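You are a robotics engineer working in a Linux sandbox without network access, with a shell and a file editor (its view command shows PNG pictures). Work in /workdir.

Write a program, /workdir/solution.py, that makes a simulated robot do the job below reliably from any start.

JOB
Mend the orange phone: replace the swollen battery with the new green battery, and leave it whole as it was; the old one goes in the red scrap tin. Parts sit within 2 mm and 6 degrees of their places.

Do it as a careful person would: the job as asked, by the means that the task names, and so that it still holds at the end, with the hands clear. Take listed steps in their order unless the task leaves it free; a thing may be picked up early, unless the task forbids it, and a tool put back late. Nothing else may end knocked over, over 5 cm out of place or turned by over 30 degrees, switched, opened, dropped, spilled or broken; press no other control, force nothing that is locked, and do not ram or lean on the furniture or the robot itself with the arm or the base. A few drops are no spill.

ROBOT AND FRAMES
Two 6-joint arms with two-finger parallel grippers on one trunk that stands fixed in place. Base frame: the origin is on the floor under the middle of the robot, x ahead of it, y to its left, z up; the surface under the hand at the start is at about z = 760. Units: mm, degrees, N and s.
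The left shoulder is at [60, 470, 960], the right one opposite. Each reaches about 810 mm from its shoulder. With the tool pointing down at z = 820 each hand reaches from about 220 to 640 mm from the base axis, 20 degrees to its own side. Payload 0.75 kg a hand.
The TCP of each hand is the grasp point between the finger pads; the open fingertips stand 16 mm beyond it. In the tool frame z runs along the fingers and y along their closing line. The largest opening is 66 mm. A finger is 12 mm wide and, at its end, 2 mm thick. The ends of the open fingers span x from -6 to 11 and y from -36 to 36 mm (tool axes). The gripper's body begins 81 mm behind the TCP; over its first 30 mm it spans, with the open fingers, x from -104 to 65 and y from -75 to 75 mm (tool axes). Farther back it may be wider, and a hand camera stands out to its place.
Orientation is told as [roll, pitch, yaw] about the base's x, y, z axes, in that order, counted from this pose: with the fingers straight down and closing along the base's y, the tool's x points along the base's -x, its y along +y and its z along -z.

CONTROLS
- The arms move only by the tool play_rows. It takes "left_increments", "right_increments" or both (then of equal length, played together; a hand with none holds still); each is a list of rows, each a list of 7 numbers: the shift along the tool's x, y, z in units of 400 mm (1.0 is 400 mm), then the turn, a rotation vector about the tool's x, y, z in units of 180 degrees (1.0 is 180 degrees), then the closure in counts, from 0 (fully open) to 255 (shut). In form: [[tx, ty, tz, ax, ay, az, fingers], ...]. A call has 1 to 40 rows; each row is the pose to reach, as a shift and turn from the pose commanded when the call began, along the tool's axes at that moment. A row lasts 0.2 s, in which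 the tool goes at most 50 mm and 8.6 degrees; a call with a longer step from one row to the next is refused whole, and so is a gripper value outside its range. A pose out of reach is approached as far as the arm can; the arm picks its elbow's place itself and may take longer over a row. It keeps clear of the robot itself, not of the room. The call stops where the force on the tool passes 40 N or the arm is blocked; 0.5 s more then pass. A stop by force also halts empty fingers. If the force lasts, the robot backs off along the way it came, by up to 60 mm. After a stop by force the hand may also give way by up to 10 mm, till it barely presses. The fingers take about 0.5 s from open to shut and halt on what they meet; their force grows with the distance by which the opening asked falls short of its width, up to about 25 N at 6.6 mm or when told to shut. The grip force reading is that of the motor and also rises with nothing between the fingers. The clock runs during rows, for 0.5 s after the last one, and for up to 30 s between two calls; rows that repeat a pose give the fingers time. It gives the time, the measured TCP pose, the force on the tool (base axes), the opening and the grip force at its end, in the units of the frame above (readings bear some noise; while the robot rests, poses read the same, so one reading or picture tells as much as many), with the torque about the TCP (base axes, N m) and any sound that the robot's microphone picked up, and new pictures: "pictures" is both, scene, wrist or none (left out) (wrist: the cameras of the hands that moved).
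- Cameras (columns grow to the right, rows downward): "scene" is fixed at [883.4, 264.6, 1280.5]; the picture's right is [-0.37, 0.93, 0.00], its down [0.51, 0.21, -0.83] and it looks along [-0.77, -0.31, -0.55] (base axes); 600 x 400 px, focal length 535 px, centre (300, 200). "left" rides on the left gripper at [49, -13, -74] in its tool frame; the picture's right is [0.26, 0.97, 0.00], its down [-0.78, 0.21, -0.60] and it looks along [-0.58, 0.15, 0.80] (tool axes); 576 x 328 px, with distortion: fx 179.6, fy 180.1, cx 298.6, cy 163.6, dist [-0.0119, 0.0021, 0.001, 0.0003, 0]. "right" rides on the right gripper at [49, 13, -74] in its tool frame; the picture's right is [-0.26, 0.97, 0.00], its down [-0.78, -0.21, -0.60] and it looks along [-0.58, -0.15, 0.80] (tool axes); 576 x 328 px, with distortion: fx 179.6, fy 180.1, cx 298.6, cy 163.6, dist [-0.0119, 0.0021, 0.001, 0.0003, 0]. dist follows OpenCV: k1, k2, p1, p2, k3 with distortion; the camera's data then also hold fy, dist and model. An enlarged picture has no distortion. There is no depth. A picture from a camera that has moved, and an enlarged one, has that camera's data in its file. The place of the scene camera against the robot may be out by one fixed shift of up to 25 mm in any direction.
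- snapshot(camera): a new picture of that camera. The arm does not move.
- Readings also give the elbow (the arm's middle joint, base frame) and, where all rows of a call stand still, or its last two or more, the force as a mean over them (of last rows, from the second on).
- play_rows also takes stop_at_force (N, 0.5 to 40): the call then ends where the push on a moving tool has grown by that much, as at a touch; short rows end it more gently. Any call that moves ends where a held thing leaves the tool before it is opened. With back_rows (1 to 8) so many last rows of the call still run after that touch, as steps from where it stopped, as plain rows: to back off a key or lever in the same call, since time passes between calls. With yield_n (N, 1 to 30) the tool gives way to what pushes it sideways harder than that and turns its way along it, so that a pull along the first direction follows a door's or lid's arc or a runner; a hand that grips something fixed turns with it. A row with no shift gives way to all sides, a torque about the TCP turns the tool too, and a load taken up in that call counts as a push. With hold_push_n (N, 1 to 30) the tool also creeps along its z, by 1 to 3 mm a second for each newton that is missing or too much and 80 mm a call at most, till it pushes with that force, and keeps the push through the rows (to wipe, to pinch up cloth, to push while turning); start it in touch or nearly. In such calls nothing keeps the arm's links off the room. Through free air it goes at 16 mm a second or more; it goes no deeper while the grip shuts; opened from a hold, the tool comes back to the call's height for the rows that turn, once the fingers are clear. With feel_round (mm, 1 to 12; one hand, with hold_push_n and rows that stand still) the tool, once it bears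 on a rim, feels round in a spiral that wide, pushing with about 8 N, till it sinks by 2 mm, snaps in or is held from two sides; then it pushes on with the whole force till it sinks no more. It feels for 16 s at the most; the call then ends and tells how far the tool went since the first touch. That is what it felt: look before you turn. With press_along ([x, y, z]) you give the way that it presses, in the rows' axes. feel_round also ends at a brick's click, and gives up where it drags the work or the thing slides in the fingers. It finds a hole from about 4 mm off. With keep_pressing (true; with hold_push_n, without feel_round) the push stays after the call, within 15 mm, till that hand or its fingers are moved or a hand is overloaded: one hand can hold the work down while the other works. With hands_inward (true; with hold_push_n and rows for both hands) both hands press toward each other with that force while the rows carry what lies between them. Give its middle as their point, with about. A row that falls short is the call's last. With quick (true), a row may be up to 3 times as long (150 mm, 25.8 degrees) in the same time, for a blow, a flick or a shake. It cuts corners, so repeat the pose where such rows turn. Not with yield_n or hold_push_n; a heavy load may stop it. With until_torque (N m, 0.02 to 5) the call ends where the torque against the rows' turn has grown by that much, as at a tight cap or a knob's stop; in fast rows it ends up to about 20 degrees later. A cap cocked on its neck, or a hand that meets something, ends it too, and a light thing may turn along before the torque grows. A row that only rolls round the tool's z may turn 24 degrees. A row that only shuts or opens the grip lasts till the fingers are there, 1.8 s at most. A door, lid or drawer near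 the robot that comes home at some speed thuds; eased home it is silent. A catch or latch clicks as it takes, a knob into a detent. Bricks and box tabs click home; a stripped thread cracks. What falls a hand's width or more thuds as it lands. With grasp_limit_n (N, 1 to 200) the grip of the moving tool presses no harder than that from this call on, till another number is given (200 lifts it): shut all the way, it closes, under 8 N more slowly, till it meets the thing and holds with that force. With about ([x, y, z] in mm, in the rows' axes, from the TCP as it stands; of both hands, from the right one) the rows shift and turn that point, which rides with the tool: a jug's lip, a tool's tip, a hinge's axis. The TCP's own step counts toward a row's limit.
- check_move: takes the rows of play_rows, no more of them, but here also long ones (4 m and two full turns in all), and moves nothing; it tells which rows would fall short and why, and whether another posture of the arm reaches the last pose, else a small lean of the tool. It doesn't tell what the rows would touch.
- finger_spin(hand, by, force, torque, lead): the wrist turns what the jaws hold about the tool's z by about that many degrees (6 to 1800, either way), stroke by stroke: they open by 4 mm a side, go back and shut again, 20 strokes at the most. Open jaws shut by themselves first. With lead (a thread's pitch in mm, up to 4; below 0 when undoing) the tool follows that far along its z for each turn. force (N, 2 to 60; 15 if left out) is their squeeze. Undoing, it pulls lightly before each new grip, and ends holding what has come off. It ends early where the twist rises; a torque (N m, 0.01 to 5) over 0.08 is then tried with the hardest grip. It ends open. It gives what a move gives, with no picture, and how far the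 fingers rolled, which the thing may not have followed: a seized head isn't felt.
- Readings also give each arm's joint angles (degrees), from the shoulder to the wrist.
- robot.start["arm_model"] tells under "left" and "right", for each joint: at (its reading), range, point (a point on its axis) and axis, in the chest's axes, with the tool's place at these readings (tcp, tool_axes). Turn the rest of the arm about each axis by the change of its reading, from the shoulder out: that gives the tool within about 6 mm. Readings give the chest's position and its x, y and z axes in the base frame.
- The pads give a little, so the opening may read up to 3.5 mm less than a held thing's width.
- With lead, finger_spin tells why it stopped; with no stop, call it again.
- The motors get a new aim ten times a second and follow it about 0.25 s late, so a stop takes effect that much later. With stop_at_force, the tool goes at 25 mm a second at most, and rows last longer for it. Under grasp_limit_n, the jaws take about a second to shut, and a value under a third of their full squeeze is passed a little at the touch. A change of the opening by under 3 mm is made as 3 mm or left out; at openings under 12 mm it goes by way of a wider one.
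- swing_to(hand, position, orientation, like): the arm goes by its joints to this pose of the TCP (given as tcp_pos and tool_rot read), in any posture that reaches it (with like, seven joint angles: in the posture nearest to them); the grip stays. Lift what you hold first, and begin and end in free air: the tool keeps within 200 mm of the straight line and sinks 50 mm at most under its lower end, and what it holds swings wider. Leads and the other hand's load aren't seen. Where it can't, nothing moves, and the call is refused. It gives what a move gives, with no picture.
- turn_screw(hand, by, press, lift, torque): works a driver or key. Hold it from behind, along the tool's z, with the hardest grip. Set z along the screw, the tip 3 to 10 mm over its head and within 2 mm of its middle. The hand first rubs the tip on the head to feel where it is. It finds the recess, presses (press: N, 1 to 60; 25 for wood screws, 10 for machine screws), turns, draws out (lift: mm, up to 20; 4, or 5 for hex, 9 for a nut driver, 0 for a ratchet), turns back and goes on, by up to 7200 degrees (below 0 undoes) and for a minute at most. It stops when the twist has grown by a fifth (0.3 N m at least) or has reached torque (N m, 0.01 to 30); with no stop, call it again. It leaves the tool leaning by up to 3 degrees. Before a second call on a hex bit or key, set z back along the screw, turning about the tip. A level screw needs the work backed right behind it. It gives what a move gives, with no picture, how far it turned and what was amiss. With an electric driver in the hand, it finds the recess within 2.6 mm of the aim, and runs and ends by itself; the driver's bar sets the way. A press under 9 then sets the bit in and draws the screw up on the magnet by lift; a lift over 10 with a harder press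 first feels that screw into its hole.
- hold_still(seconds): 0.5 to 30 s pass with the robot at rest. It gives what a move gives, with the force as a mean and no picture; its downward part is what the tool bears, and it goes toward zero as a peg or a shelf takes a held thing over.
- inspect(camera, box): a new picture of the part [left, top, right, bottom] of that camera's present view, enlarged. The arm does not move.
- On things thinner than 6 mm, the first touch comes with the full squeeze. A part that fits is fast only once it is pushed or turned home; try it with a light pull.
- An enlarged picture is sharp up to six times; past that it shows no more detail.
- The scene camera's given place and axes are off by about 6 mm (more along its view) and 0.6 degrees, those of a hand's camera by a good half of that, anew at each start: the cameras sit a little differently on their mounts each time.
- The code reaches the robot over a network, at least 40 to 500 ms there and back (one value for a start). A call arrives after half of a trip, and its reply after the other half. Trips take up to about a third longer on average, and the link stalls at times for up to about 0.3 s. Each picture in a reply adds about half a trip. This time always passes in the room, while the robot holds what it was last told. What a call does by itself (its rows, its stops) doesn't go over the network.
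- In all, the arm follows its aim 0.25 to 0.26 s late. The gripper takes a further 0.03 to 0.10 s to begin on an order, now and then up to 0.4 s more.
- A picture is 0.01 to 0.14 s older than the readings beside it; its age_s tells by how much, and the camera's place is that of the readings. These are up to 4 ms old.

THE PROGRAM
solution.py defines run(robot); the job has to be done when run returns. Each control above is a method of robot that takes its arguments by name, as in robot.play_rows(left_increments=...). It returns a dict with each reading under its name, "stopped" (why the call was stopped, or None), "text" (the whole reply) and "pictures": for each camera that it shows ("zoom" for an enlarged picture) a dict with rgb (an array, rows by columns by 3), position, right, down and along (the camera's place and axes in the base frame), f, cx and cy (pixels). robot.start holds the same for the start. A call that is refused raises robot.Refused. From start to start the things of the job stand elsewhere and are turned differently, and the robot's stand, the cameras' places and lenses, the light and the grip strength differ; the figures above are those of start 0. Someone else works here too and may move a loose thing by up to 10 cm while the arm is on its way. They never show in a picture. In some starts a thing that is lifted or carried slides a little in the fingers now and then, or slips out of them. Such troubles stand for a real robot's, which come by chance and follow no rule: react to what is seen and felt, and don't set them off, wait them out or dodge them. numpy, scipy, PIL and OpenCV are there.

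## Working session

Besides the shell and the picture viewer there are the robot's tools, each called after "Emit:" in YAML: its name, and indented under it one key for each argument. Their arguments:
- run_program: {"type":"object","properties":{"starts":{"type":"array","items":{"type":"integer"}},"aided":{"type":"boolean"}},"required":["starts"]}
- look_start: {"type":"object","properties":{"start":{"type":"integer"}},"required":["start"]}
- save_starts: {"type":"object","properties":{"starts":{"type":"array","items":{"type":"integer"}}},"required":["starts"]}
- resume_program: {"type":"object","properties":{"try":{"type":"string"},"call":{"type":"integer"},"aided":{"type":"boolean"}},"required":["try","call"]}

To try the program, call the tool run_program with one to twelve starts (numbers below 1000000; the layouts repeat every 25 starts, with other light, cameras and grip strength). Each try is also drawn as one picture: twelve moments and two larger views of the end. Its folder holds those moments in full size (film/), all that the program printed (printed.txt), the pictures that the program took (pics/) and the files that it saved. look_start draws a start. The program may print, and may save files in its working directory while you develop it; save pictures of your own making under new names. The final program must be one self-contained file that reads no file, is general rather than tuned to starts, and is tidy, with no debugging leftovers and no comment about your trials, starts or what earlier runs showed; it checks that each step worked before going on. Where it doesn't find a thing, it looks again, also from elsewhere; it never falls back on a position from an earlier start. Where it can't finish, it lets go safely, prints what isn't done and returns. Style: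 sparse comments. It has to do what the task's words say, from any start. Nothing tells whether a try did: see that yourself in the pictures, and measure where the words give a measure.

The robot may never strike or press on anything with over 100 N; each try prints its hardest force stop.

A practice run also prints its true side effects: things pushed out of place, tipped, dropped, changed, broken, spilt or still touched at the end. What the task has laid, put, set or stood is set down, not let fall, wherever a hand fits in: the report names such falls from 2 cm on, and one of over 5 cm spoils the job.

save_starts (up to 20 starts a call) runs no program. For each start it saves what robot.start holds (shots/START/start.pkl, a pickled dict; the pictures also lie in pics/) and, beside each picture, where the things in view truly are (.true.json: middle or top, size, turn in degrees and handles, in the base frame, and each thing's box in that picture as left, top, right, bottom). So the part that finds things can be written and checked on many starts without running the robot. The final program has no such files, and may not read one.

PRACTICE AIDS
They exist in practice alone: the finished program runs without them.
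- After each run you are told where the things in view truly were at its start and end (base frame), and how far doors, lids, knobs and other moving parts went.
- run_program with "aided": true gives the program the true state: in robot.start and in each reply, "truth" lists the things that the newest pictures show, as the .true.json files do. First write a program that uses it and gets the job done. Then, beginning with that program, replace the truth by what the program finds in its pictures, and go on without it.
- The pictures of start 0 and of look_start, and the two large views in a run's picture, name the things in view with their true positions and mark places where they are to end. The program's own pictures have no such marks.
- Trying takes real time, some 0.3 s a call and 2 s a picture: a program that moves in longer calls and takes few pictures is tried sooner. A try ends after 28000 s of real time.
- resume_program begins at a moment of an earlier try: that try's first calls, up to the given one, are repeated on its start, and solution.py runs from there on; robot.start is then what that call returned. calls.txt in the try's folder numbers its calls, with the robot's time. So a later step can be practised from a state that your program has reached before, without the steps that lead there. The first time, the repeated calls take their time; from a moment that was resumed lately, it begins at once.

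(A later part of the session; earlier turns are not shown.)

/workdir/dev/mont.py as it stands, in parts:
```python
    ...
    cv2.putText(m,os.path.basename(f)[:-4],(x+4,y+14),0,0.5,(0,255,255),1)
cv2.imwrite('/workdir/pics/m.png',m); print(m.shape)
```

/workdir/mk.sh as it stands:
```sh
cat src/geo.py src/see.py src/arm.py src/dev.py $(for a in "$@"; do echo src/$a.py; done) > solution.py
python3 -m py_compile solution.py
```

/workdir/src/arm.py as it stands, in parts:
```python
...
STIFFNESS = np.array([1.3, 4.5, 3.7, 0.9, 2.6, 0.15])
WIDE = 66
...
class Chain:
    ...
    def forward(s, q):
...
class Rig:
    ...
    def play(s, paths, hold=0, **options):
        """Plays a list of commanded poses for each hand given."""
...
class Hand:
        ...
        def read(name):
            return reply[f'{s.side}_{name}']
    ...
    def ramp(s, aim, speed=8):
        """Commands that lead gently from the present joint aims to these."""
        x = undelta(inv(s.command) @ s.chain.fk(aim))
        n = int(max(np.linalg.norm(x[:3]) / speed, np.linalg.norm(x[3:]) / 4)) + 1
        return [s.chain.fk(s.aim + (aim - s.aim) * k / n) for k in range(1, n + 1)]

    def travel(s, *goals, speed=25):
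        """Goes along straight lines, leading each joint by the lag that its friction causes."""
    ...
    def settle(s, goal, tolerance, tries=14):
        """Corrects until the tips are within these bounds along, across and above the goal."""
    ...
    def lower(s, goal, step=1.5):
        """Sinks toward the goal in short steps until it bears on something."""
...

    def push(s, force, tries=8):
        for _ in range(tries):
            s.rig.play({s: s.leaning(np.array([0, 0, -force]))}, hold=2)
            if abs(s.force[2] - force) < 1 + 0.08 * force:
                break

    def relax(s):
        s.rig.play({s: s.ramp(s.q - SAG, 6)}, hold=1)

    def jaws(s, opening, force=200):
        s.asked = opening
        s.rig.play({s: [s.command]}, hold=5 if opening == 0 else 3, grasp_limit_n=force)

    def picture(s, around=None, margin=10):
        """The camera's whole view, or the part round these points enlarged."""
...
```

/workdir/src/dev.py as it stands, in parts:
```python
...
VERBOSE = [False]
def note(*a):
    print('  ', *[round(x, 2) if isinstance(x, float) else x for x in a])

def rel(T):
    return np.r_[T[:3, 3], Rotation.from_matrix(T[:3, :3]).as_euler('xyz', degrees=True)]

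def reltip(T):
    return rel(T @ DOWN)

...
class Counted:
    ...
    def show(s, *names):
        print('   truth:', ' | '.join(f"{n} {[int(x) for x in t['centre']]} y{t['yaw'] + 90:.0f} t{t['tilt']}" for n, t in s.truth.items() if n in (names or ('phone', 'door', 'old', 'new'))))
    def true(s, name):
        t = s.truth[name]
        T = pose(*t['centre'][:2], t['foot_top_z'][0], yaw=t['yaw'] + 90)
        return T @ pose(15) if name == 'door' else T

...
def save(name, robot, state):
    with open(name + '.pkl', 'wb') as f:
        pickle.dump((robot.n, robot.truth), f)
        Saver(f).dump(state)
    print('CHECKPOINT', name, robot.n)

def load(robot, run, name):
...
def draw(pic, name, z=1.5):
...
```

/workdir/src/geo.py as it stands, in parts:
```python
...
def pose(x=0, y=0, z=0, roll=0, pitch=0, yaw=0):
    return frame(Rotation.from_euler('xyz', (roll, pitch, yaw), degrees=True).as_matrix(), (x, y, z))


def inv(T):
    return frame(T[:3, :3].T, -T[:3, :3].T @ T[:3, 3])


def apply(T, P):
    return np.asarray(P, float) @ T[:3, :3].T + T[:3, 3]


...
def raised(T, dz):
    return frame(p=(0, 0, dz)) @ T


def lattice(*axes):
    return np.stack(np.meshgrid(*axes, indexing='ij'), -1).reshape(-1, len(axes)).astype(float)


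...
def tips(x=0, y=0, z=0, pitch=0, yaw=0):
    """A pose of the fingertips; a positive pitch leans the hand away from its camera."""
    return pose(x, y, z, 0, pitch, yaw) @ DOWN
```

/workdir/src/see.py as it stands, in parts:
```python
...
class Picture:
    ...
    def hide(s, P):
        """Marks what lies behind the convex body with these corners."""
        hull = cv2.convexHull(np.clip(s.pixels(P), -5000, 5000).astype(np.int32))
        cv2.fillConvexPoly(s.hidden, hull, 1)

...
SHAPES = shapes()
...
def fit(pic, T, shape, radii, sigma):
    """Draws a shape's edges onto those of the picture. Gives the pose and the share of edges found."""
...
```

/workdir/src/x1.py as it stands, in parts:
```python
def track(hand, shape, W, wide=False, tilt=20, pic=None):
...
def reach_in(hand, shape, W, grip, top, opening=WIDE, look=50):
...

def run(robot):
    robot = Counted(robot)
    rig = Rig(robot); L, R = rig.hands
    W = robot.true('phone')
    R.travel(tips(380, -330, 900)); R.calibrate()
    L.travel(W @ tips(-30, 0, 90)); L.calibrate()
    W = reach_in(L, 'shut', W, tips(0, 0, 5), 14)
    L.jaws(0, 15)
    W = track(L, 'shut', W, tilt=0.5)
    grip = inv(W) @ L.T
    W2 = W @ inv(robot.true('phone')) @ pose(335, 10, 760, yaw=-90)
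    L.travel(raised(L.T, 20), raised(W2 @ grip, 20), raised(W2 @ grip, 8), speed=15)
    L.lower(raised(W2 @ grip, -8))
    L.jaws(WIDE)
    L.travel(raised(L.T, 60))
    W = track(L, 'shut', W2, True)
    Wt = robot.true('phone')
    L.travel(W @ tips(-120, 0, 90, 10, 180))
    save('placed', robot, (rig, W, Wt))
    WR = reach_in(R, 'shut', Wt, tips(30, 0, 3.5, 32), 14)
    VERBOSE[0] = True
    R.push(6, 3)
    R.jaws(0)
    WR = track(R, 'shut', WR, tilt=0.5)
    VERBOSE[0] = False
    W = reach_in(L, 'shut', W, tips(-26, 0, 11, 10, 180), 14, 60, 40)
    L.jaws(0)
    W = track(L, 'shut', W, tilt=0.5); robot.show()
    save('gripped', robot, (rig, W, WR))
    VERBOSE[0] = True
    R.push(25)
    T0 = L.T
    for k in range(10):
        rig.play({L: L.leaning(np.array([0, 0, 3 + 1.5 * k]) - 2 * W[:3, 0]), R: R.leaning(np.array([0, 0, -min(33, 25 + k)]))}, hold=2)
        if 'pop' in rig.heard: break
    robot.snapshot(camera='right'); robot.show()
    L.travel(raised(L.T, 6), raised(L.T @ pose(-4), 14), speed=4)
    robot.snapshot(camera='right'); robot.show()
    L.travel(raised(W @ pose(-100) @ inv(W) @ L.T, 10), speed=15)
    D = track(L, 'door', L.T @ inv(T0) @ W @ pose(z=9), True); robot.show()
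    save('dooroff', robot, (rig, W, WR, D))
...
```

View /workdir/runs/023_start0/film.png

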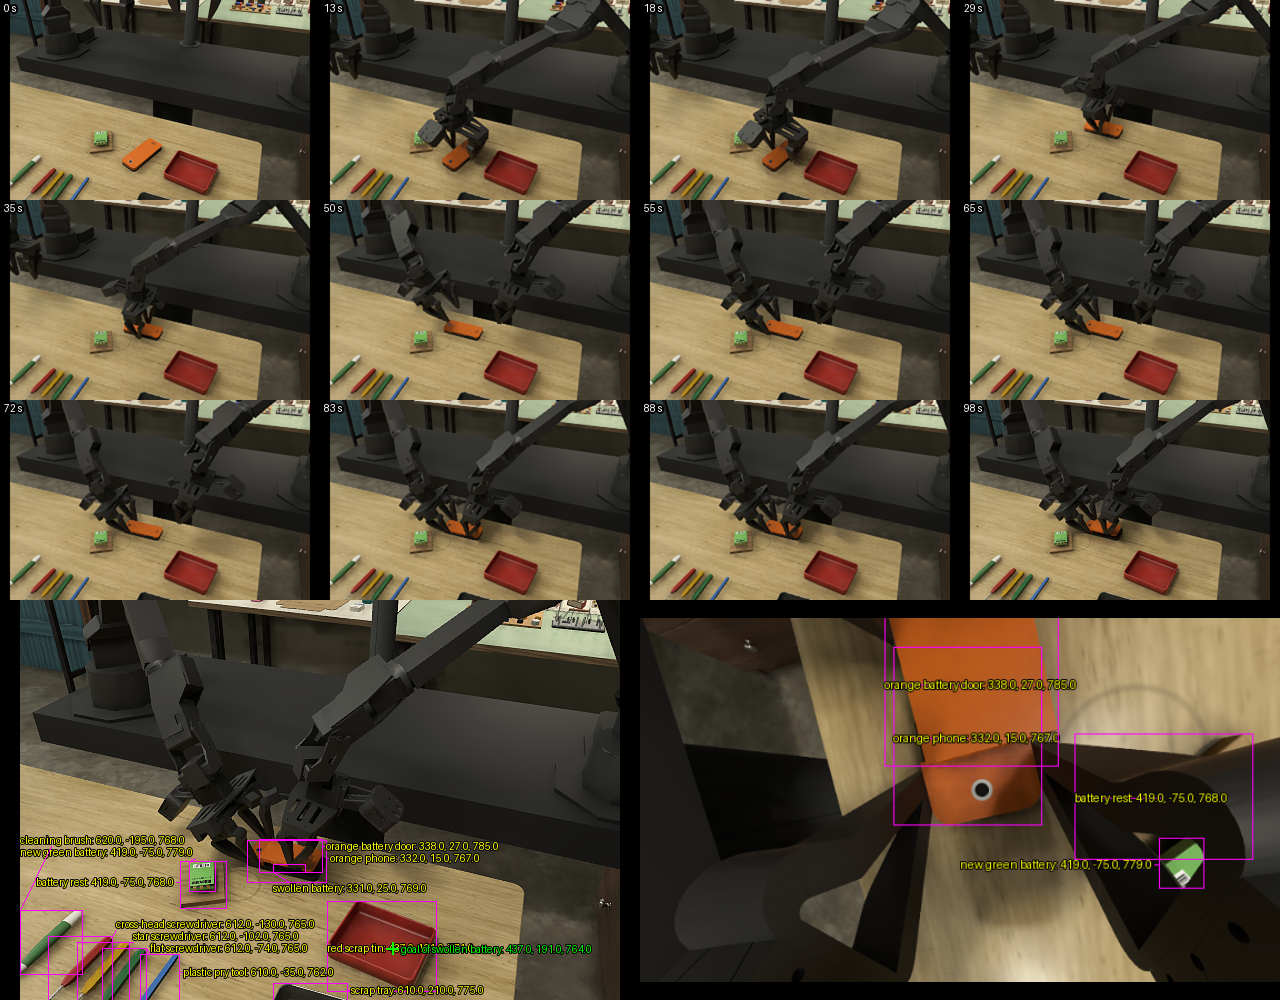

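```bash
cd /workdir && python3 - <<'E'
import json,numpy as np
for s in range(25):
    T=json.load(open(f'shots/{s}/pics/000_scene.true.json'))
    T=T if isinstance(T,list) else T.get('truth',T.get('things'))
    d={t['name']:t for t in T}
    def f(n):
        t=d.get(n)
        return f"{n[:6]} ({t['centre'][0]:.0f},{t['centre'][1]:.0f}) y{t['yaw']+90:.0f}" if t else n+' -'
    print(s,f('orange phone'),f('new green battery'),f('battery rest'),f('red scrap tin'), '|', [(n[:14],int(t['centre'][0]),int(t['centre'][1])) for n,t in d.items() if 'centre' in t and n not in('orange phone','new green battery','battery rest','red scrap tin','orange battery door') and t['centre'][0]<560 and t['centre'][0]>150 and abs(t['centre'][1])<420])
E
```

```text
0 orange (422,54) y-19 new gr (419,-75) y31 batter (419,-75) y31 red sc (437,191) y-7 | []
1 orange (401,51) y-3 new gr (378,-91) y-17 batter (378,-91) y-17 red sc (416,177) y132 | []
2 orange (379,154) y33 new gr (327,46) y-19 batter (327,46) y-19 red sc (391,320) y-26 | []
3 orange (378,-152) y7 new gr (411,-50) y15 batter (411,-50) y15 red sc (451,126) y46 | []
4 orange (425,42) y18 new gr (408,-69) y15 batter (408,-69) y15 red sc (464,205) y-10 | []
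5 orange (435,28) y12 new gr (402,-73) y-20 batter (402,-73) y-20 red sc (409,131) y97 | []
6 orange (345,34) y-9 new gr (451,-84) y10 batter (451,-84) y10 red sc (417,211) y241 | []
7 orange (330,47) y15 new gr (466,-98) y-24 batter (466,-98) y-24 red sc (469,219) y6 | []
8 orange (361,53) y9 new gr (440,-50) y25 batter (440,-50) y25 red sc (385,192) y-4 | []
9 orange (381,163) y24 new gr (343,48) y28 batter (343,48) y28 red sc (400,299) y15 | []
10 orange (422,70) y-46 new gr (393,-68) y20 batter (393,-68) y20 red sc (433,219) y9 | []
11 orange (343,28) y9 new gr (438,-91) y-12 batter (438,-91) y-12 red sc (387,179) y-86 | []
12 orange (419,60) y22 new gr (393,-43) y23 batter (393,-43) y23 red sc (410,190) y254 | []
13 orange (416,51) y15 new gr (458,-59) y22 batter (458,-59) y22 red sc (452,196) y111 | []
14 orange (395,55) y10 new gr (382,-97) y-11 batter (382,-97) y-11 red sc (461,210) y-11 | []
15 orange (348,165) y15 new gr (305,15) y-22 batter (305,15) y-22 red sc (388,311) y1 | []
16 orange (467,67) y-4 new gr (444,-80) y10 batter (444,-80) y10 red sc (519,204) y206 | []
17 orange (372,79) y-10 new gr (433,-54) y28 batter (433,-54) y28 red sc (379,195) y12 | []
18 orange (418,41) y-5 new gr (375,-51) y-22 batter (375,-51) y-22 red sc (432,188) y228 | []
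19 orange (437,65) y-19 new gr (431,-64) y-7 batter (431,-64) y-7 red sc (424,198) y9 | []
20 orange (355,20) y5 new gr (418,-71) y-29 batter (418,-71) y-29 red sc (395,124) y-79 | []
21 orange (339,82) y13 new gr (319,-72) y-4 batter (319,-72) y-4 red sc (461,185) y1 | []
22 orange (314,23) y1 new gr (426,-74) y-1 batter (426,-74) y-1 red sc (324,136) y121 | [('scrap circuit ', 557, 267)]
23 orange (454,95) y11 new gr (479,-75) y15 batter (479,-75) y15 red sc (456,226) y-6 | []
24 orange (350,-36) y0 new gr (488,155) y4 batter (488,155) y4 red sc (361,151) y-80 | []
```

```bash
cd /workdir && python3 - <<'E'
import re
s=open('src/arm.py').read()
s=s.replace('''    def push(s, force, tries=8):''','''    def load(s, force):
        """Adds this force to what the tips exert, by bending the joints' aims."""
        s.rig.play({s: s.ramp(s.aim + s.chain.forward(s.q)[1][:3].T @ force * 0.18 / np.pi / STIFFNESS, 4)}, hold=3)

    def push(s, force, tries=8):''')
open('src/arm.py','w').write(s)
x=open('src/x1.py').read()
head=x[:x.index('def run(')]
open('src/xh.py','w').write(head+'''
def pull(L, R):
    L.rig.heard = ''
    z0 = L.T[2, 3]
    L.relax()
    for k in range(14):
        L.load(np.array([0, 0, 1.5]) if k else np.array([0, 0, 5.0]))
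        if 'pop' in L.rig.heard or L.T[2, 3] > z0 + 12: break
    print('pulled', k, L.rig.heard)
''')
open('src/x2.py','w').write('''
def run(robot):
    robot, (rig, W, WR) = load(robot, '023', 'gripped'); L, R = rig.hands
    VERBOSE[0] = True
    R.load(np.array([0, 0, -15.0]))
    T0 = L.T
    G = inv(W @ pose(z=9)) @ L.T
    pull(L, R)
    robot.snapshot(camera='right'); robot.show()
    L.travel(raised(T0, 22), speed=5)
    robot.snapshot(camera='right'); robot.show()
    VERBOSE[0] = False
    D = W @ pose(-105)
    L.travel(raised(D @ G, 30), speed=15)
    Dn = track(L, 'door', L.T @ inv(G), True); robot.show()
    L.travel(raised(D @ G, 8), speed=10)
    L.lower(raised(D @ G, -8))
    L.jaws(WIDE)
    L.travel(raised(L.T, 40))
    D = track(L, 'door', D, True); robot.show()
    save('dooroff', robot, (rig, W, WR, D))
    W = reach_in(L, 'open', W, tips(-12, 0, 8.3, 18, 180), 14, 44, 35)
    L.jaws(0)
    W = track(L, 'open', W, tilt=0.5); robot.show()
    save('oldgrip', robot, (rig, W, WR, D))
    VERBOSE[0] = True
    T0 = L.T
    pull(L, R)
    robot.snapshot(camera='right'); robot.show()
    L.travel(raised(T0, 22), speed=5)
    robot.snapshot(camera='both') if 0 else robot.snapshot(camera='left'); robot.show()
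    save('oldout', robot, (rig, W, WR, D))
''')
E
sh mk.sh xh x2
```

```text
(no output)
```

Emit:
resume_program:
  try: "023_start0"
  call: 61
  aided: true

```text
start 0: the program ran to its end; ended at 133 s after 39 calls; force stops 0; side effects: rp phone is still touched; rp old is still touched; picture: runs/024_start0/film.png
truly, at the start (base frame, mm): orange phone middle [422.0, 54.0, 767.0], turned -109.0 degrees; new green battery middle [419.0, -75.0, 779.0], turned -59.0 degrees; orange battery door middle [408.0, 59.0, 772.0], turned -109.0 degrees; red scrap tin top [437.0, 191.0, 764.0], turned -97.0 degrees; battery rest middle [419.0, -75.0, 768.0], turned -59.0 degrees; red scrap tin middle [437.0, 191.0, 771.0], turned -97.0 degrees; star screwdriver middle [612.0, -102.0, 765.0], turned 1.0 degrees; flat screwdriver middle [612.0, -74.0, 765.0], turned 4.0 degrees; cross-head screwdriver middle [612.0, -130.0, 765.0], turned -2.0 degrees
truly, at the end (base frame, mm): orange phone middle [332.0, 15.0, 767.0], turned -179.0 degrees; new green battery middle [419.0, -75.0, 779.0], turned -59.0 degrees; orange battery door middle [338.0, 135.0, 762.0], turned -178.0 degrees; swollen battery middle [333.0, 23.0, 794.0], turned -178.0 degrees; red scrap tin top [437.0, 191.0, 764.0], turned -97.0 degrees; battery rest middle [419.0, -75.0, 768.0], turned -59.0 degrees; red scrap tin middle [437.0, 191.0, 771.0], turned -97.0 degrees; flat screwdriver middle [612.0, -74.0, 765.0], turned 4.0 degrees; star screwdriver middle [612.0, -102.0, 765.0], turned 1.0 degrees; plastic pry tool middle [610.0, -35.0, 762.0], turned 2.0 degrees; cross-head screwdriver middle [612.0, -130.0, 765.0], turned -2.0 degrees; cleaning brush middle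 [620.0, -195.0, 768.0], turned 0.0 degrees; scrap tray middle [610.0, 210.0, 775.0], turned -87.0 degrees
769. ] lag [ -3.9   6.  -11.4] F [-0.8  0.9 -6.1] open 49.0 
#65 t91.0 left at [330.4  40.7 768.9] lag [ -4.6   7.  -13.5] F [-1.1  1.8 -9.3] open 49.0 
#66 t92.7 left at [330.4  40.8 768.9] lag [ -5.3   8.2 -15.6] F [-0.2  0.8 -8.4] open 49.0 
#67 t94.3 left at [330.4  40.8 768.9] lag [ -6.    9.3 -17.7] F [-1.2  2.4 -9.3] open 49.0 
#68 t95.9 left at [330.4  40.7 769.1] lag [ -6.6  10.4 -19.7] F [-1.9  3.4 -9.8] open 49.0 
#69 t97.5 left at [331.4  40.3 771.1] lag [ -6.4  11.1 -19.7] F [-3.   5.2 -2.8] open 49.0 ['heard: pop']
pulled 5 heard: pop
   truth: phone [332, 15, 767] y-88 t0 | new [419, -75, 779] y31 t0 | door [332, 30, 774] y-88 t1
#71 t99.7 left at [331.2  39.  792.5] lag [  0.2   0.6 -10. ] F [ 2.2 -3.2 -1.4] open 49.0 
   truth: phone [332, 15, 767] y-88 t0 | new [419, -75, 779] y31 t0 | door [331, 29, 796] y-88 t1
   #74 left door tip in thing [-25.3   0.1   2.1   0.   11.1 179.6] share 0.97
   truth: phone [332, 15, 767] y-88 t0 | new [419, -75, 779] y31 t0 | door [338, 134, 797] y-88 t1
   left lowered 7 [ 0.6 -0.8  6.1 -0.1 -0.2  0. ] F [-0.4  0.7  5.4]
   #85 left door tip in thing [-22.7   0.8  44.8  -0.8  10.3 179.4] share 0.99
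   truth: phone [332, 15, 767] y-88 t0 | new [419, -75, 779] y31 t0 | door [338, 135, 762] y-88 t0
CHECKPOINT dooroff 85
   #87 left open tip in thing [ -12.8   -1.8   42.2    0.4   19.9 -179.9] share 0.77
   left settled 1 [-1.7  0.2  0.3] [ 0.2 -0.1 -0.1] F [0.2 0.  0.5]
   #90 left open tip in thing [-11.    1.   20.3   0.1  17.5 179.9] share 0.7
   left settled 2 [-0.6  0.4 -0.5] [-0.1 -0.  -0.3] F [ 2.6 -3.3  0.4]
   #93 left open tip in thing [ -12.     0.1    7.8   -0.    18.  -180. ] share 0.69
   #95 left open tip in thing [ -12.    -0.2    7.7   -0.    17.9 -179.6] share 0.65
   truth: phone [332, 15, 767] y-89 t0 | new [419, -75, 779] y31 t0 | door [338, 135, 762] y-88 t0 | old [331, 25, 769] y-88 t0
CHECKPOINT oldgrip 95
#96 t127.9 left at [330.2  26.4 765.5] lag [-1.4  2.  -5. ] F [-0.4  0.9 -0.7] open 32.9 
#97 t129.9 left at [330.5  25.6 767.6] lag [ -3.7   5.3 -10.2] F [-3.4  4.9 -1.1] open 32.9 ['heard: pop']
pulled 0 heard: pop
   truth: phone [332, 15, 767] y-89 t0 | new [419, -75, 779] y31 t0 | door [338, 135, 762] y-88 t0 | old [332, 25, 772] y-89 t0
#99 t132.2 left at [331.9  23.8 790.3] lag [  0.4   1.  -10.3] F [ 0.7 -3.7 -2.4] open 32.9 
   truth: phone [332, 15, 767] y-89 t0 | new [419, -75, 779] y31 t0 | door [338, 135, 762] y-88 t0 | old [333, 23, 794] y-88 t1
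CHECKPOINT oldout 100
```

View /workdir/runs/024_start0/film.png

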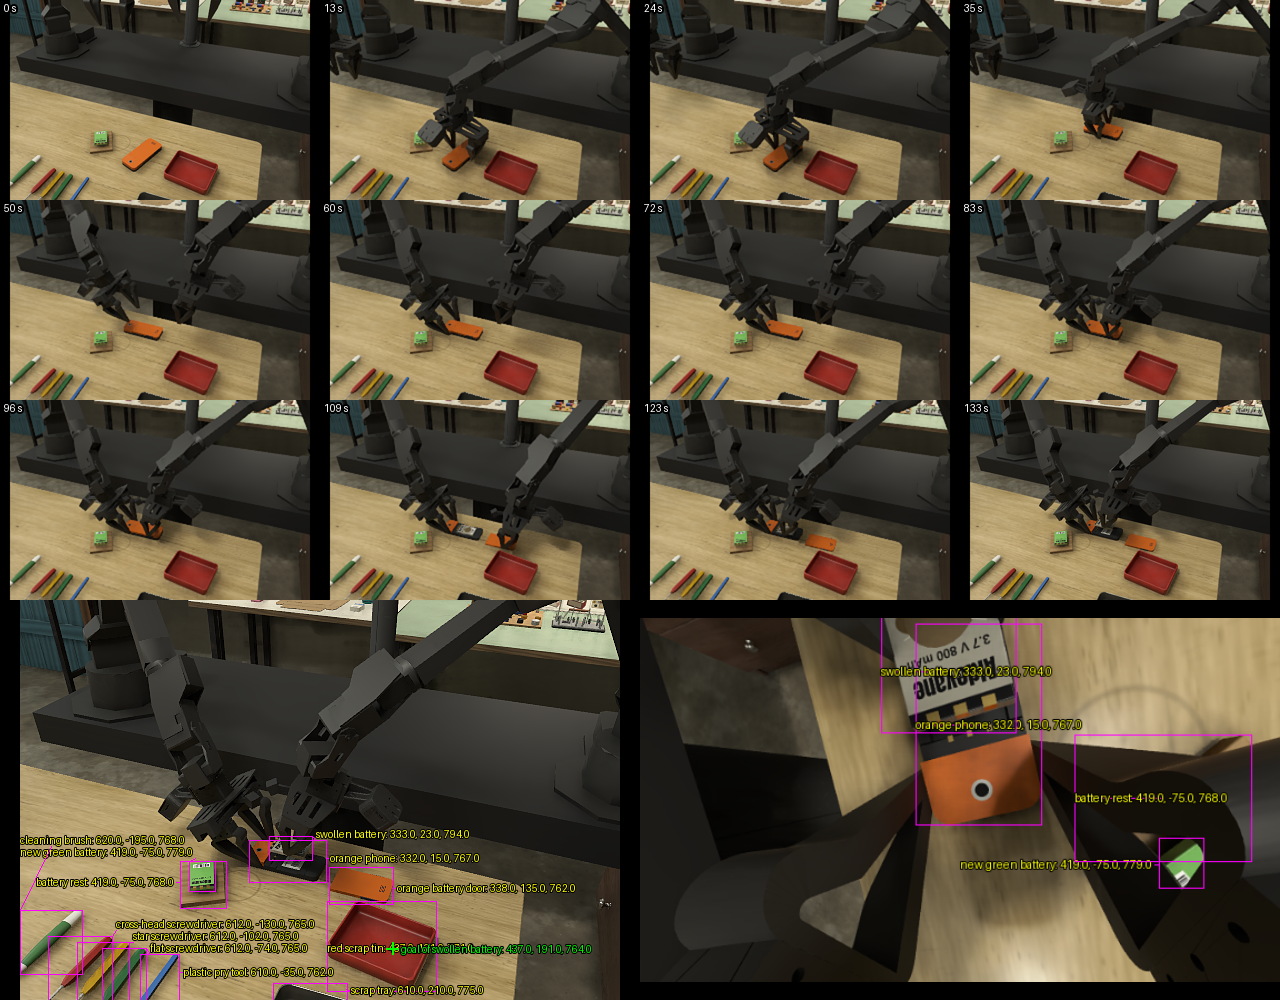

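```bash
cd /workdir && ls runs/024_start0 runs/024_start0/pics | head -70; cat > dev/mj.py <<'E'
import sys,cv2,numpy as np,glob,os
# usage: mj.py run cols globs...  (files in the run folder or its pics/)
run=sorted(glob.glob('/workdir/runs/'+sys.argv[1]+'*'))[-1]; cols=int(sys.argv[2])
fs=[]
for g in sys.argv[3:]:
    fs+=sorted(f for f in glob.glob(f'{run}/{g}*')+glob.glob(f'{run}/pics/{g}*')+glob.glob(f'{run}/film/{g}*') if f.endswith(('.png','.jpg')))
W=1500//cols; H=int(W*328/576)
rows=(len(fs)+cols-1)//cols
m=np.zeros((rows*H,cols*W,3),np.uint8)
for k,f in enumerate(fs):
    i=cv2.imread(f); z=min(W/i.shape[1],H/i.shape[0]); i=cv2.resize(i,(int(i.shape[1]*z),int(i.shape[0]*z)),interpolation=cv2.INTER_AREA)
    y,x=k//cols*H,k%cols*W
    m[y:y+i.shape[0],x:x+i.shape[1]]=i
    cv2.putText(m,os.path.basename(f)[:-4],(x+4,y+14),0,0.5,(0,255,255),1)
cv2.imwrite('/workdir/pics/m.png',m); print(m.shape)
E
python3 dev/mj.py 024 2 fit
```

```text
runs/024_start0:
calls.txt
dooroff.pkl
film
film.png
fit074_door.jpg
fit085_door.jpg
fit087_open.jpg
fit090_open.jpg
fit093_open.jpg
fit095_open.jpg
oldgrip.pkl
oldout.pkl
pics
printed.txt
solution.py

runs/024_start0/pics:
076_zoom.json
076_zoom.png
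087_right.json
087_right.png
089_right.json
089_right.png
092_zoom.json
092_zoom.png
105_zoom.json
105_zoom.png
107_zoom.json
107_zoom.png
110_zoom.json
110_zoom.png
114_zoom.json
114_zoom.png
116_zoom.json
116_zoom.png
120_right.json
120_right.png
122_left.json
122_left.png
(1281, 1500, 3)
```

View /workdir/pics/m.png

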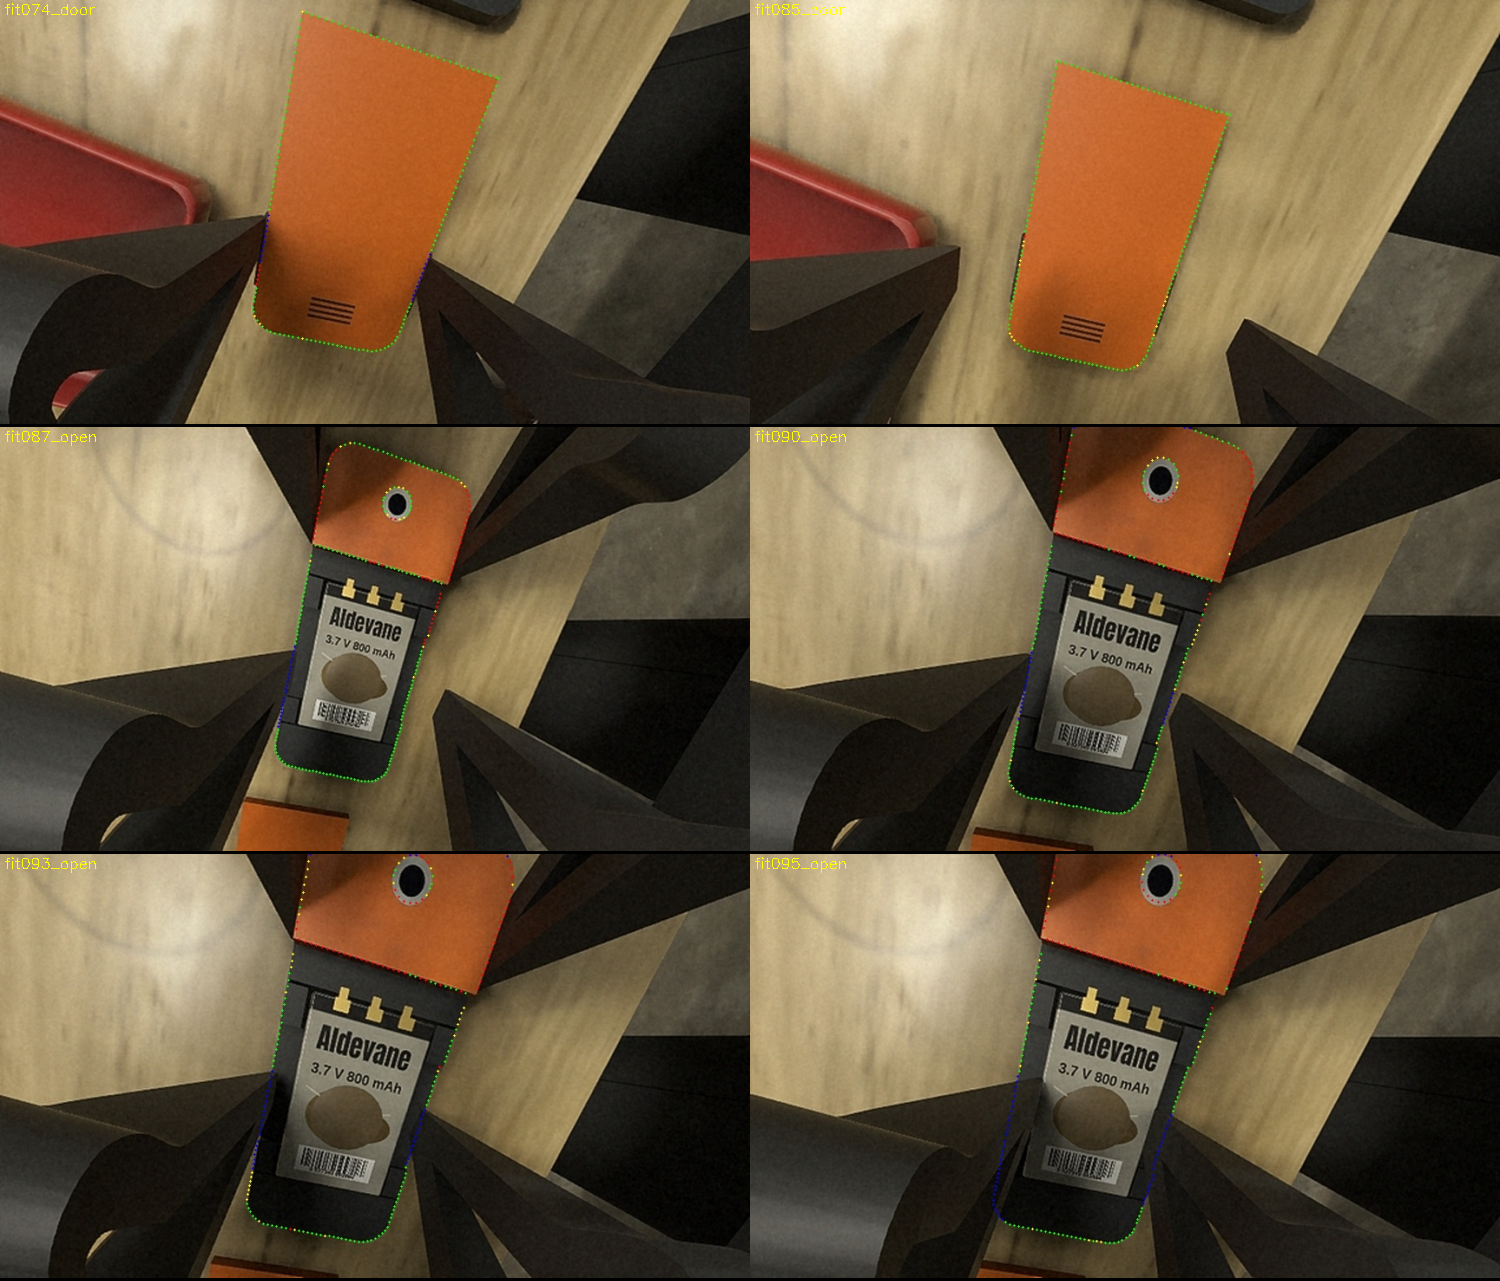

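```bash
cd /workdir && cat >> src/xh.py <<'E'

def box(u0, u1, half, top, m=0.7):
    return lattice((u0 - m, u1 + m), (-half - m, half + m), (-m, top + m))

def both(hand, shape, G, body, W, wide=False, tilt=20):
    """G: the held thing in the hand."""
    P = np.vstack([apply(W, SHAPES['open'](np.zeros(3))[0]), apply(hand.T @ G, body)])
    pic = hand.picture(P, 16)
    H, share = fit(pic, hand.T @ G, SHAPES[shape], (8, 4, 3, 2), (20, 20, 20, 10, 10, 10))
    draw(pic, f'fit{hand.rig.robot.n:03d}_{shape}')
    pic.hide(apply(H, body))
    W = track(hand, 'open', W, wide, tilt, pic)
    note('held', shape, 'tip in it', reltip(inv(H) @ hand.T), share, 'in phone', rel(inv(W) @ H))
    return inv(hand.T) @ H, W
E
cat > src/x3.py <<'E'

def run(robot):
    robot, (rig, W, WR, D) = load(robot, '024', 'oldout'); L, R = rig.hands
    G = pose(-10, 0, 6.5); G = inv(G) @ tips(-12, 0, 7.8, 18, 180)
    tin = robot.true('tin'); print(rel(tin))
    L.travel(raised(L.T, 20))
    R.relax(); R.jaws(WIDE); R.travel(raised(R.T, 50))
    P = pose(*tin[:2, 3], 764, yaw=-97)
    L.travel(raised(P @ G, 45))
    robot.snapshot(camera='left')
    L.travel(raised(P @ G, 10), speed=10)
    L.lower(raised(P @ G, -8))
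    L.jaws(44)
    L.travel(raised(L.T, 60)); robot.snapshot(camera='left'); robot.show()
    L.travel(tips(380, 260, 900))
    B = robot.true('new')
    R.travel(raised(B @ tips(0, 0, 1.8, 10), 70))
    B = reach_in(R, 'new', B, tips(0, 0, 1.8, 10), 5, 50, 45)
    R.jaws(0)
    B = track(R, 'new', B, tilt=0.5)
    G = inv(R.T) @ B
    body = box(-26.5, 26.5, 17, 5.2)
    R.travel(raised(R.T, 25), speed=10)
    seat = pose(-10, 0, 6.5)
    R.travel(raised(WR @ seat @ inv(G), 38), speed=15)
    G, WR = both(R, 'new', G, body, WR, True)
    R.travel(raised(WR @ seat @ inv(G), 12), speed=10)
    R.settle(raised(WR @ seat @ inv(G), 8), (1.5, 1.5, 2))
    G, WR = both(R, 'new', G, body, WR, tilt=1)
    R.settle(raised(WR @ seat @ inv(G), 4.5), (0.5, 0.5, 1))
    G, WR = both(R, 'new', G, body, WR, tilt=1); robot.show()
    save('newover', robot, (rig, W, WR, D, G))
    VERBOSE[0] = True
    rig.heard = ''
    R.lower(raised(WR @ seat @ inv(G), -3), 1.2)
    G, WR = both(R, 'new', G, body, WR, tilt=1); robot.show()
    for k in range(6):
        if 'snap' in rig.heard: break
        R.load(np.array([0, 0, -3.0]))
    G, WR = both(R, 'new', G, body, WR, tilt=1); robot.show()
    VERBOSE[0] = False
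    R.relax(); R.jaws(44); R.travel(raised(R.T, 40))
    G2, WR = both(R, 'new', inv(R.T) @ WR @ seat, body, WR, tilt=1); robot.show()
    save('newin', robot, (rig, W, WR, D))
E
sh mk.sh xh x3
```

```text
(no output)
```

Emit:
resume_program:
  try: "024_start0"
  call: 100
  aided: true

```text
start 0: the program ran to its end; ended at 210 s after 55 calls; force stops 0; side effects: none; picture: runs/025_start0/film.png
truly, at the start (base frame, mm): orange phone middle [422.0, 54.0, 767.0], turned -109.0 degrees; new green battery middle [419.0, -75.0, 779.0], turned -59.0 degrees; orange battery door middle [408.0, 59.0, 772.0], turned -109.0 degrees; red scrap tin top [437.0, 191.0, 764.0], turned -97.0 degrees; battery rest middle [419.0, -75.0, 768.0], turned -59.0 degrees; red scrap tin middle [437.0, 191.0, 771.0], turned -97.0 degrees; star screwdriver middle [612.0, -102.0, 765.0], turned 1.0 degrees; flat screwdriver middle [612.0, -74.0, 765.0], turned 4.0 degrees; cross-head screwdriver middle [612.0, -130.0, 765.0], turned -2.0 degrees
truly, at the end (base frame, mm): orange phone middle [331.0, 17.0, 767.0], turned -178.0 degrees; new green battery middle [331.0, 27.0, 769.0], turned -178.0 degrees; orange battery door middle [338.0, 135.0, 762.0], turned -179.0 degrees; swollen battery middle [440.0, 193.0, 767.0], turned 178.0 degrees; red scrap tin top [437.0, 190.0, 764.0], turned -97.0 degrees; battery rest middle [419.0, -75.0, 768.0], turned -59.0 degrees; red scrap tin middle [437.0, 190.0, 771.0], turned -97.0 degrees; scrap tray middle [610.0, 210.0, 775.0], turned -87.0 degrees; scrap circuit board middle [610.0, 211.0, 765.0], turned -87.0 degrees; flat screwdriver middle [612.0, -74.0, 765.0], turned 4.0 degrees; plastic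 pry tool middle [610.0, -35.0, 762.0], turned 2.0 degrees; star screwdriver middle [612.0, -102.0, 765.0], turned 1.0 degrees; scrap circuit board middle [613.0, 155.0, 765.0], turned -87.0 degrees; cross-head screwdriver middle [612.0, -130.0, 765.0], turned -2.0 degrees; cleaning brush middle [620.0, -195.0, 768.0], turned 0.0 degrees
g [-10.6   1.7  17.6   0.4  12.4   0.2] share 0.93
   held new tip in it [-0.4 -0.1  2.9  0.5 11.   0.2] 0.58 in phone [-10.3   1.8  14.8  -0.1   1.4   0. ]
   right settled 2 [-0.2 -0.1  0.4] [ 0.  -0.2 -0.1] F [-2.7 -4.2  0.5]
   #139 right open tip in thing [-10.8   0.4  14.4   0.8  11.    0.2] share 0.92
   held new tip in it [-0.3 -0.   2.9  0.7 11.4  0.3] 0.56 in phone [-10.4   0.5  11.5   0.1  -0.3  -0.1]
   truth: phone [331, 15, 767] y-88 t0 | new [331, 26, 774] y-88 t1 | door [338, 135, 762] y-89 t0 | old [440, 193, 767] y268 t0
CHECKPOINT newover 139
#140 t191.8 right at [330.   29.5 772.4] lag [ 0.  -0.3 -8.1] F [ 2.4  4.9 -0.2] open 32.9 
#141 t192.8 right at [329.4  28.2 770.5] lag [ -1.1  -1.9 -11.8] F [ 2.7  4.8 -1.2] open 32.9 
#142 t193.9 right at [329.9  29.  770.4] lag [1.  2.  2.2] F [-1.1  0.   0.7] open 32.9 
#143 t194.9 right at [330.3  29.3 769.8] lag [2.  3.5 5.9] F [0.3 0.7 2.1] open 32.9 
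#144 t195.9 right at [330.4  29.4 769.8] lag [1.4 2.4 5.5] F [-0.4 -0.6  0.8] open 32.9 
#145 t196.9 right at [330.4  29.4 769.8] lag [1.7 2.7 6.7] F [-0.7 -0.6  1.5] open 32.9 
#146 t198.1 right at [330.3  29.4 769.7] lag [1.9 3.  7.7] F [-2.1 -3.   4.3] open 32.9 
#147 t199.1 right at [330.1  29.1 769.5] lag [3.  2.5 8.8] F [-1.3 -1.6  7.3] open 32.9 
   right lowered 8 [-0.   0.2  4.1 -0.   0.1 -0.1] F [-1.3 -1.6  7.3]
   #148 right open tip in thing [-9.8  0.  10.4  0.6 11.4  0. ] share 0.92
   held new tip in it [-0.2 -0.1  2.9  0.3 11.5 -0. ] 0.48 in phone [-9.6  0.2  7.5  0.3 -0.1 -0. ]
   truth: phone [331, 16, 767] y-88 t0 | new [331, 26, 770] y-88 t0 | door [338, 135, 762] y-89 t0 | old [440, 193, 767] y268 t0
#149 t201.4 right at [330.3  29.6 769.5] lag [ 4.6  5.8 13.9] F [ 0.  -0.3  7.9] open 32.9 
#150 t203.2 right at [330.1  29.5 768.3] lag [ 5.9  8.4 17.7] F [-1.  -2.3 13.1] open 32.9 ['heard: snap']
   #151 right open tip in thing [-10.    0.    9.3   0.8  11.3   0.4] share 0.94
   held new tip in it [-0.2 -0.1  2.7  0.7 11.   0.1] 0.46 in phone [-9.8  0.1  6.5  0.1  0.3  0.2]
   truth: phone [331, 16, 767] y-88 t0 | new [331, 26, 769] y-88 t0 | door [338, 135, 762] y-89 t0 | old [440, 193, 767] y268 t0
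   #155 right open tip in thing [-11.    0.7  49.3   0.6  11.2   0.2] share 0.87
   held new tip in it [-1.7  0.4 42.8  1.  10.4  0.2] 0.53 in phone [-9.9  0.   6.4 -0.4  0.8  0.1]
   truth: phone [331, 17, 767] y-88 t0 | new [331, 27, 769] y-88 t0 | door [338, 135, 762] y-89 t0 | old [440, 193, 767] y268 t0
CHECKPOINT newin 155
```

```bash
cd /workdir && head -40 runs/025_start0/printed.txt; ls runs/025_start0; python3 dev/mj.py 025 3 fit
```

```text
[437. 191. 760.   0.   0.  -7.]
   left lowered 4 [ 0.3  0.6  7.8  0.3 -0.   0.2] F [-3.7  2.2  5.9]
   truth: phone [331, 15, 767] y-88 t0 | new [419, -75, 779] y31 t0 | door [338, 135, 762] y-89 t0 | old [440, 193, 767] y268 t0
   #118 right new tip in thing [-0.4  1.1 47.6 -2.4  9.9 -0.8] share 0.91
   right settled 0 [-0.2  1.   1.3] [-0.1  0.5 -0.1] F [-0.7  0.6  1.4]
   #120 right new tip in thing [ 0.8  1.3 12.6  0.1 10.7 -0. ] share 0.79
   right settled 7 [-0.6 -0.3 -0.4] [-0.3  0.1  0. ] F [-0.1 -0.9 -2.9]
   #128 right new tip in thing [-0.2 -0.4  1.6 -0.2 10.3 -0. ] share 0.77
   #130 right new tip in thing [-0.2  0.1  1.3 -0.2 10.3 -0.1] share 0.76
   #133 right open tip in thing [-7.4  0.8 45.9 -0.4  9.2 -0.4] share 0.99
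   held new tip in it [-0.3 -0.   3.2  0.7 12.2  0.3] 0.82 in phone [-7.   0.8 42.7 -1.1 -3.  -0.5]
   right settled 1 [0.3 1.1 0. ] [-0.   0.3 -0. ] F [ 2.3  4.4 -1. ]
   #136 right open tip in thing [-10.6   1.7  17.6   0.4  12.4   0.2] share 0.93
   held new tip in it [-0.4 -0.1  2.9  0.5 11.   0.2] 0.58 in phone [-10.3   1.8  14.8  -0.1   1.4   0. ]
   right settled 2 [-0.2 -0.1  0.4] [ 0.  -0.2 -0.1] F [-2.7 -4.2  0.5]
   #139 right open tip in thing [-10.8   0.4  14.4   0.8  11.    0.2] share 0.92
   held new tip in it [-0.3 -0.   2.9  0.7 11.4  0.3] 0.56 in phone [-10.4   0.5  11.5   0.1  -0.3  -0.1]
   truth: phone [331, 15, 767] y-88 t0 | new [331, 26, 774] y-88 t1 | door [338, 135, 762] y-89 t0 | old [440, 193, 767] y268 t0
CHECKPOINT newover 139
#140 t191.8 right at [330.   29.5 772.4] lag [ 0.  -0.3 -8.1] F [ 2.4  4.9 -0.2] open 32.9 
#141 t192.8 right at [329.4  28.2 770.5] lag [ -1.1  -1.9 -11.8] F [ 2.7  4.8 -1.2] open 32.9 
#142 t193.9 right at [329.9  29.  770.4] lag [1.  2.  2.2] F [-1.1  0.   0.7] open 32.9 
#143 t194.9 right at [330.3  29.3 769.8] lag [2.  3.5 5.9] F [0.3 0.7 2.1] open 32.9 
#144 t195.9 right at [330.4  29.4 769.8] lag [1.4 2.4 5.5] F [-0.4 -0.6  0.8] open 32.9 
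#145 t196.9 right at [330.4  29.4 769.8] lag [1.7 2.7 6.7] F [-0.7 -0.6  1.5] open 32.9 
#146 t198.1 right at [330.3  29.4 769.7] lag [1.9 3.  7.7] F [-2.1 -3.   4.3] open 32.9 
#147 t199.1 right at [330.1  29.1 769.5] lag [3.  2.5 8.8] F [-1.3 -1.6  7.3] open 32.9 
   right lowered 8 [-0.   0.2  4.1 -0.   0.1 -0.1] F [-1.3 -1.6  7.3]
   #148 right open tip in thing [-9.8  0.  10.4  0.6 11.4  0. ] share 0.92
   held new tip in it [-0.2 -0.1  2.9  0.3 11.5 -0. ] 0.48 in phone [-9.6  0.2  7.5  0.3 -0.1 -0. ]
   truth: phone [331, 16, 767] y-88 t0 | new [331, 26, 770] y-88 t0 | door [338, 135, 762] y-89 t0 | old [440, 193, 767] y268 t0
#149 t201.4 right at [330.3  29.6 769.5] lag [ 4.6  5.8 13.9] F [ 0.  -0.3  7.9] open 32.9 
#150 t203.2 right at [330.1  29.5 768.3] lag [ 5.9  8.4 17.7] F [-1.  -2.3 13.1] open 32.9 ['heard: snap']
   #151 right open tip in thing [-10.    0.    9.3   0.8  11.3   0.4] share 0.94
   held new tip in it [-0.2 -0.1  2.7  0.7 11.   0.1] 0.46 in phone [-9.8  0.1  6.5  0.1  0.3  0.2]
   truth: phone [331, 16, 767] y-88 t0 | new [331, 26, 769] y-88 t0 | door [338, 135, 762] y-89 t0 | old [440, 193, 767] y268 t0
   #155 right open tip in thing [-11.    0.7  49.3   0.6  11.2   0.2] share 0.87
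   held new tip in it [-1.7  0.4 42.8  1.  10.4  0.2] 0.53 in phone [-9.9  0.   6.4 -0.4  0.8  0.1]
   truth: phone [331, 17, 767] y-88 t0 | new [331, 27, 769] y-88 t0 | door [338, 135, 762] y-89 t0 | old [440, 193, 767] y268 t0
CHECKPOINT newin 155
calls.txt
film
film.png
fit118_new.jpg
fit120_new.jpg
fit128_new.jpg
fit130_new.jpg
fit133_new.jpg
fit133_open.jpg
fit136_new.jpg
fit136_open.jpg
fit139_new.jpg
fit139_open.jpg
fit148_new.jpg
fit148_open.jpg
fit151_new.jpg
fit151_open.jpg
fit155_new.jpg
fit155_open.jpg
newin.pkl
newover.pkl
pics
printed.txt
solution.py
(1704, 1500, 3)
```

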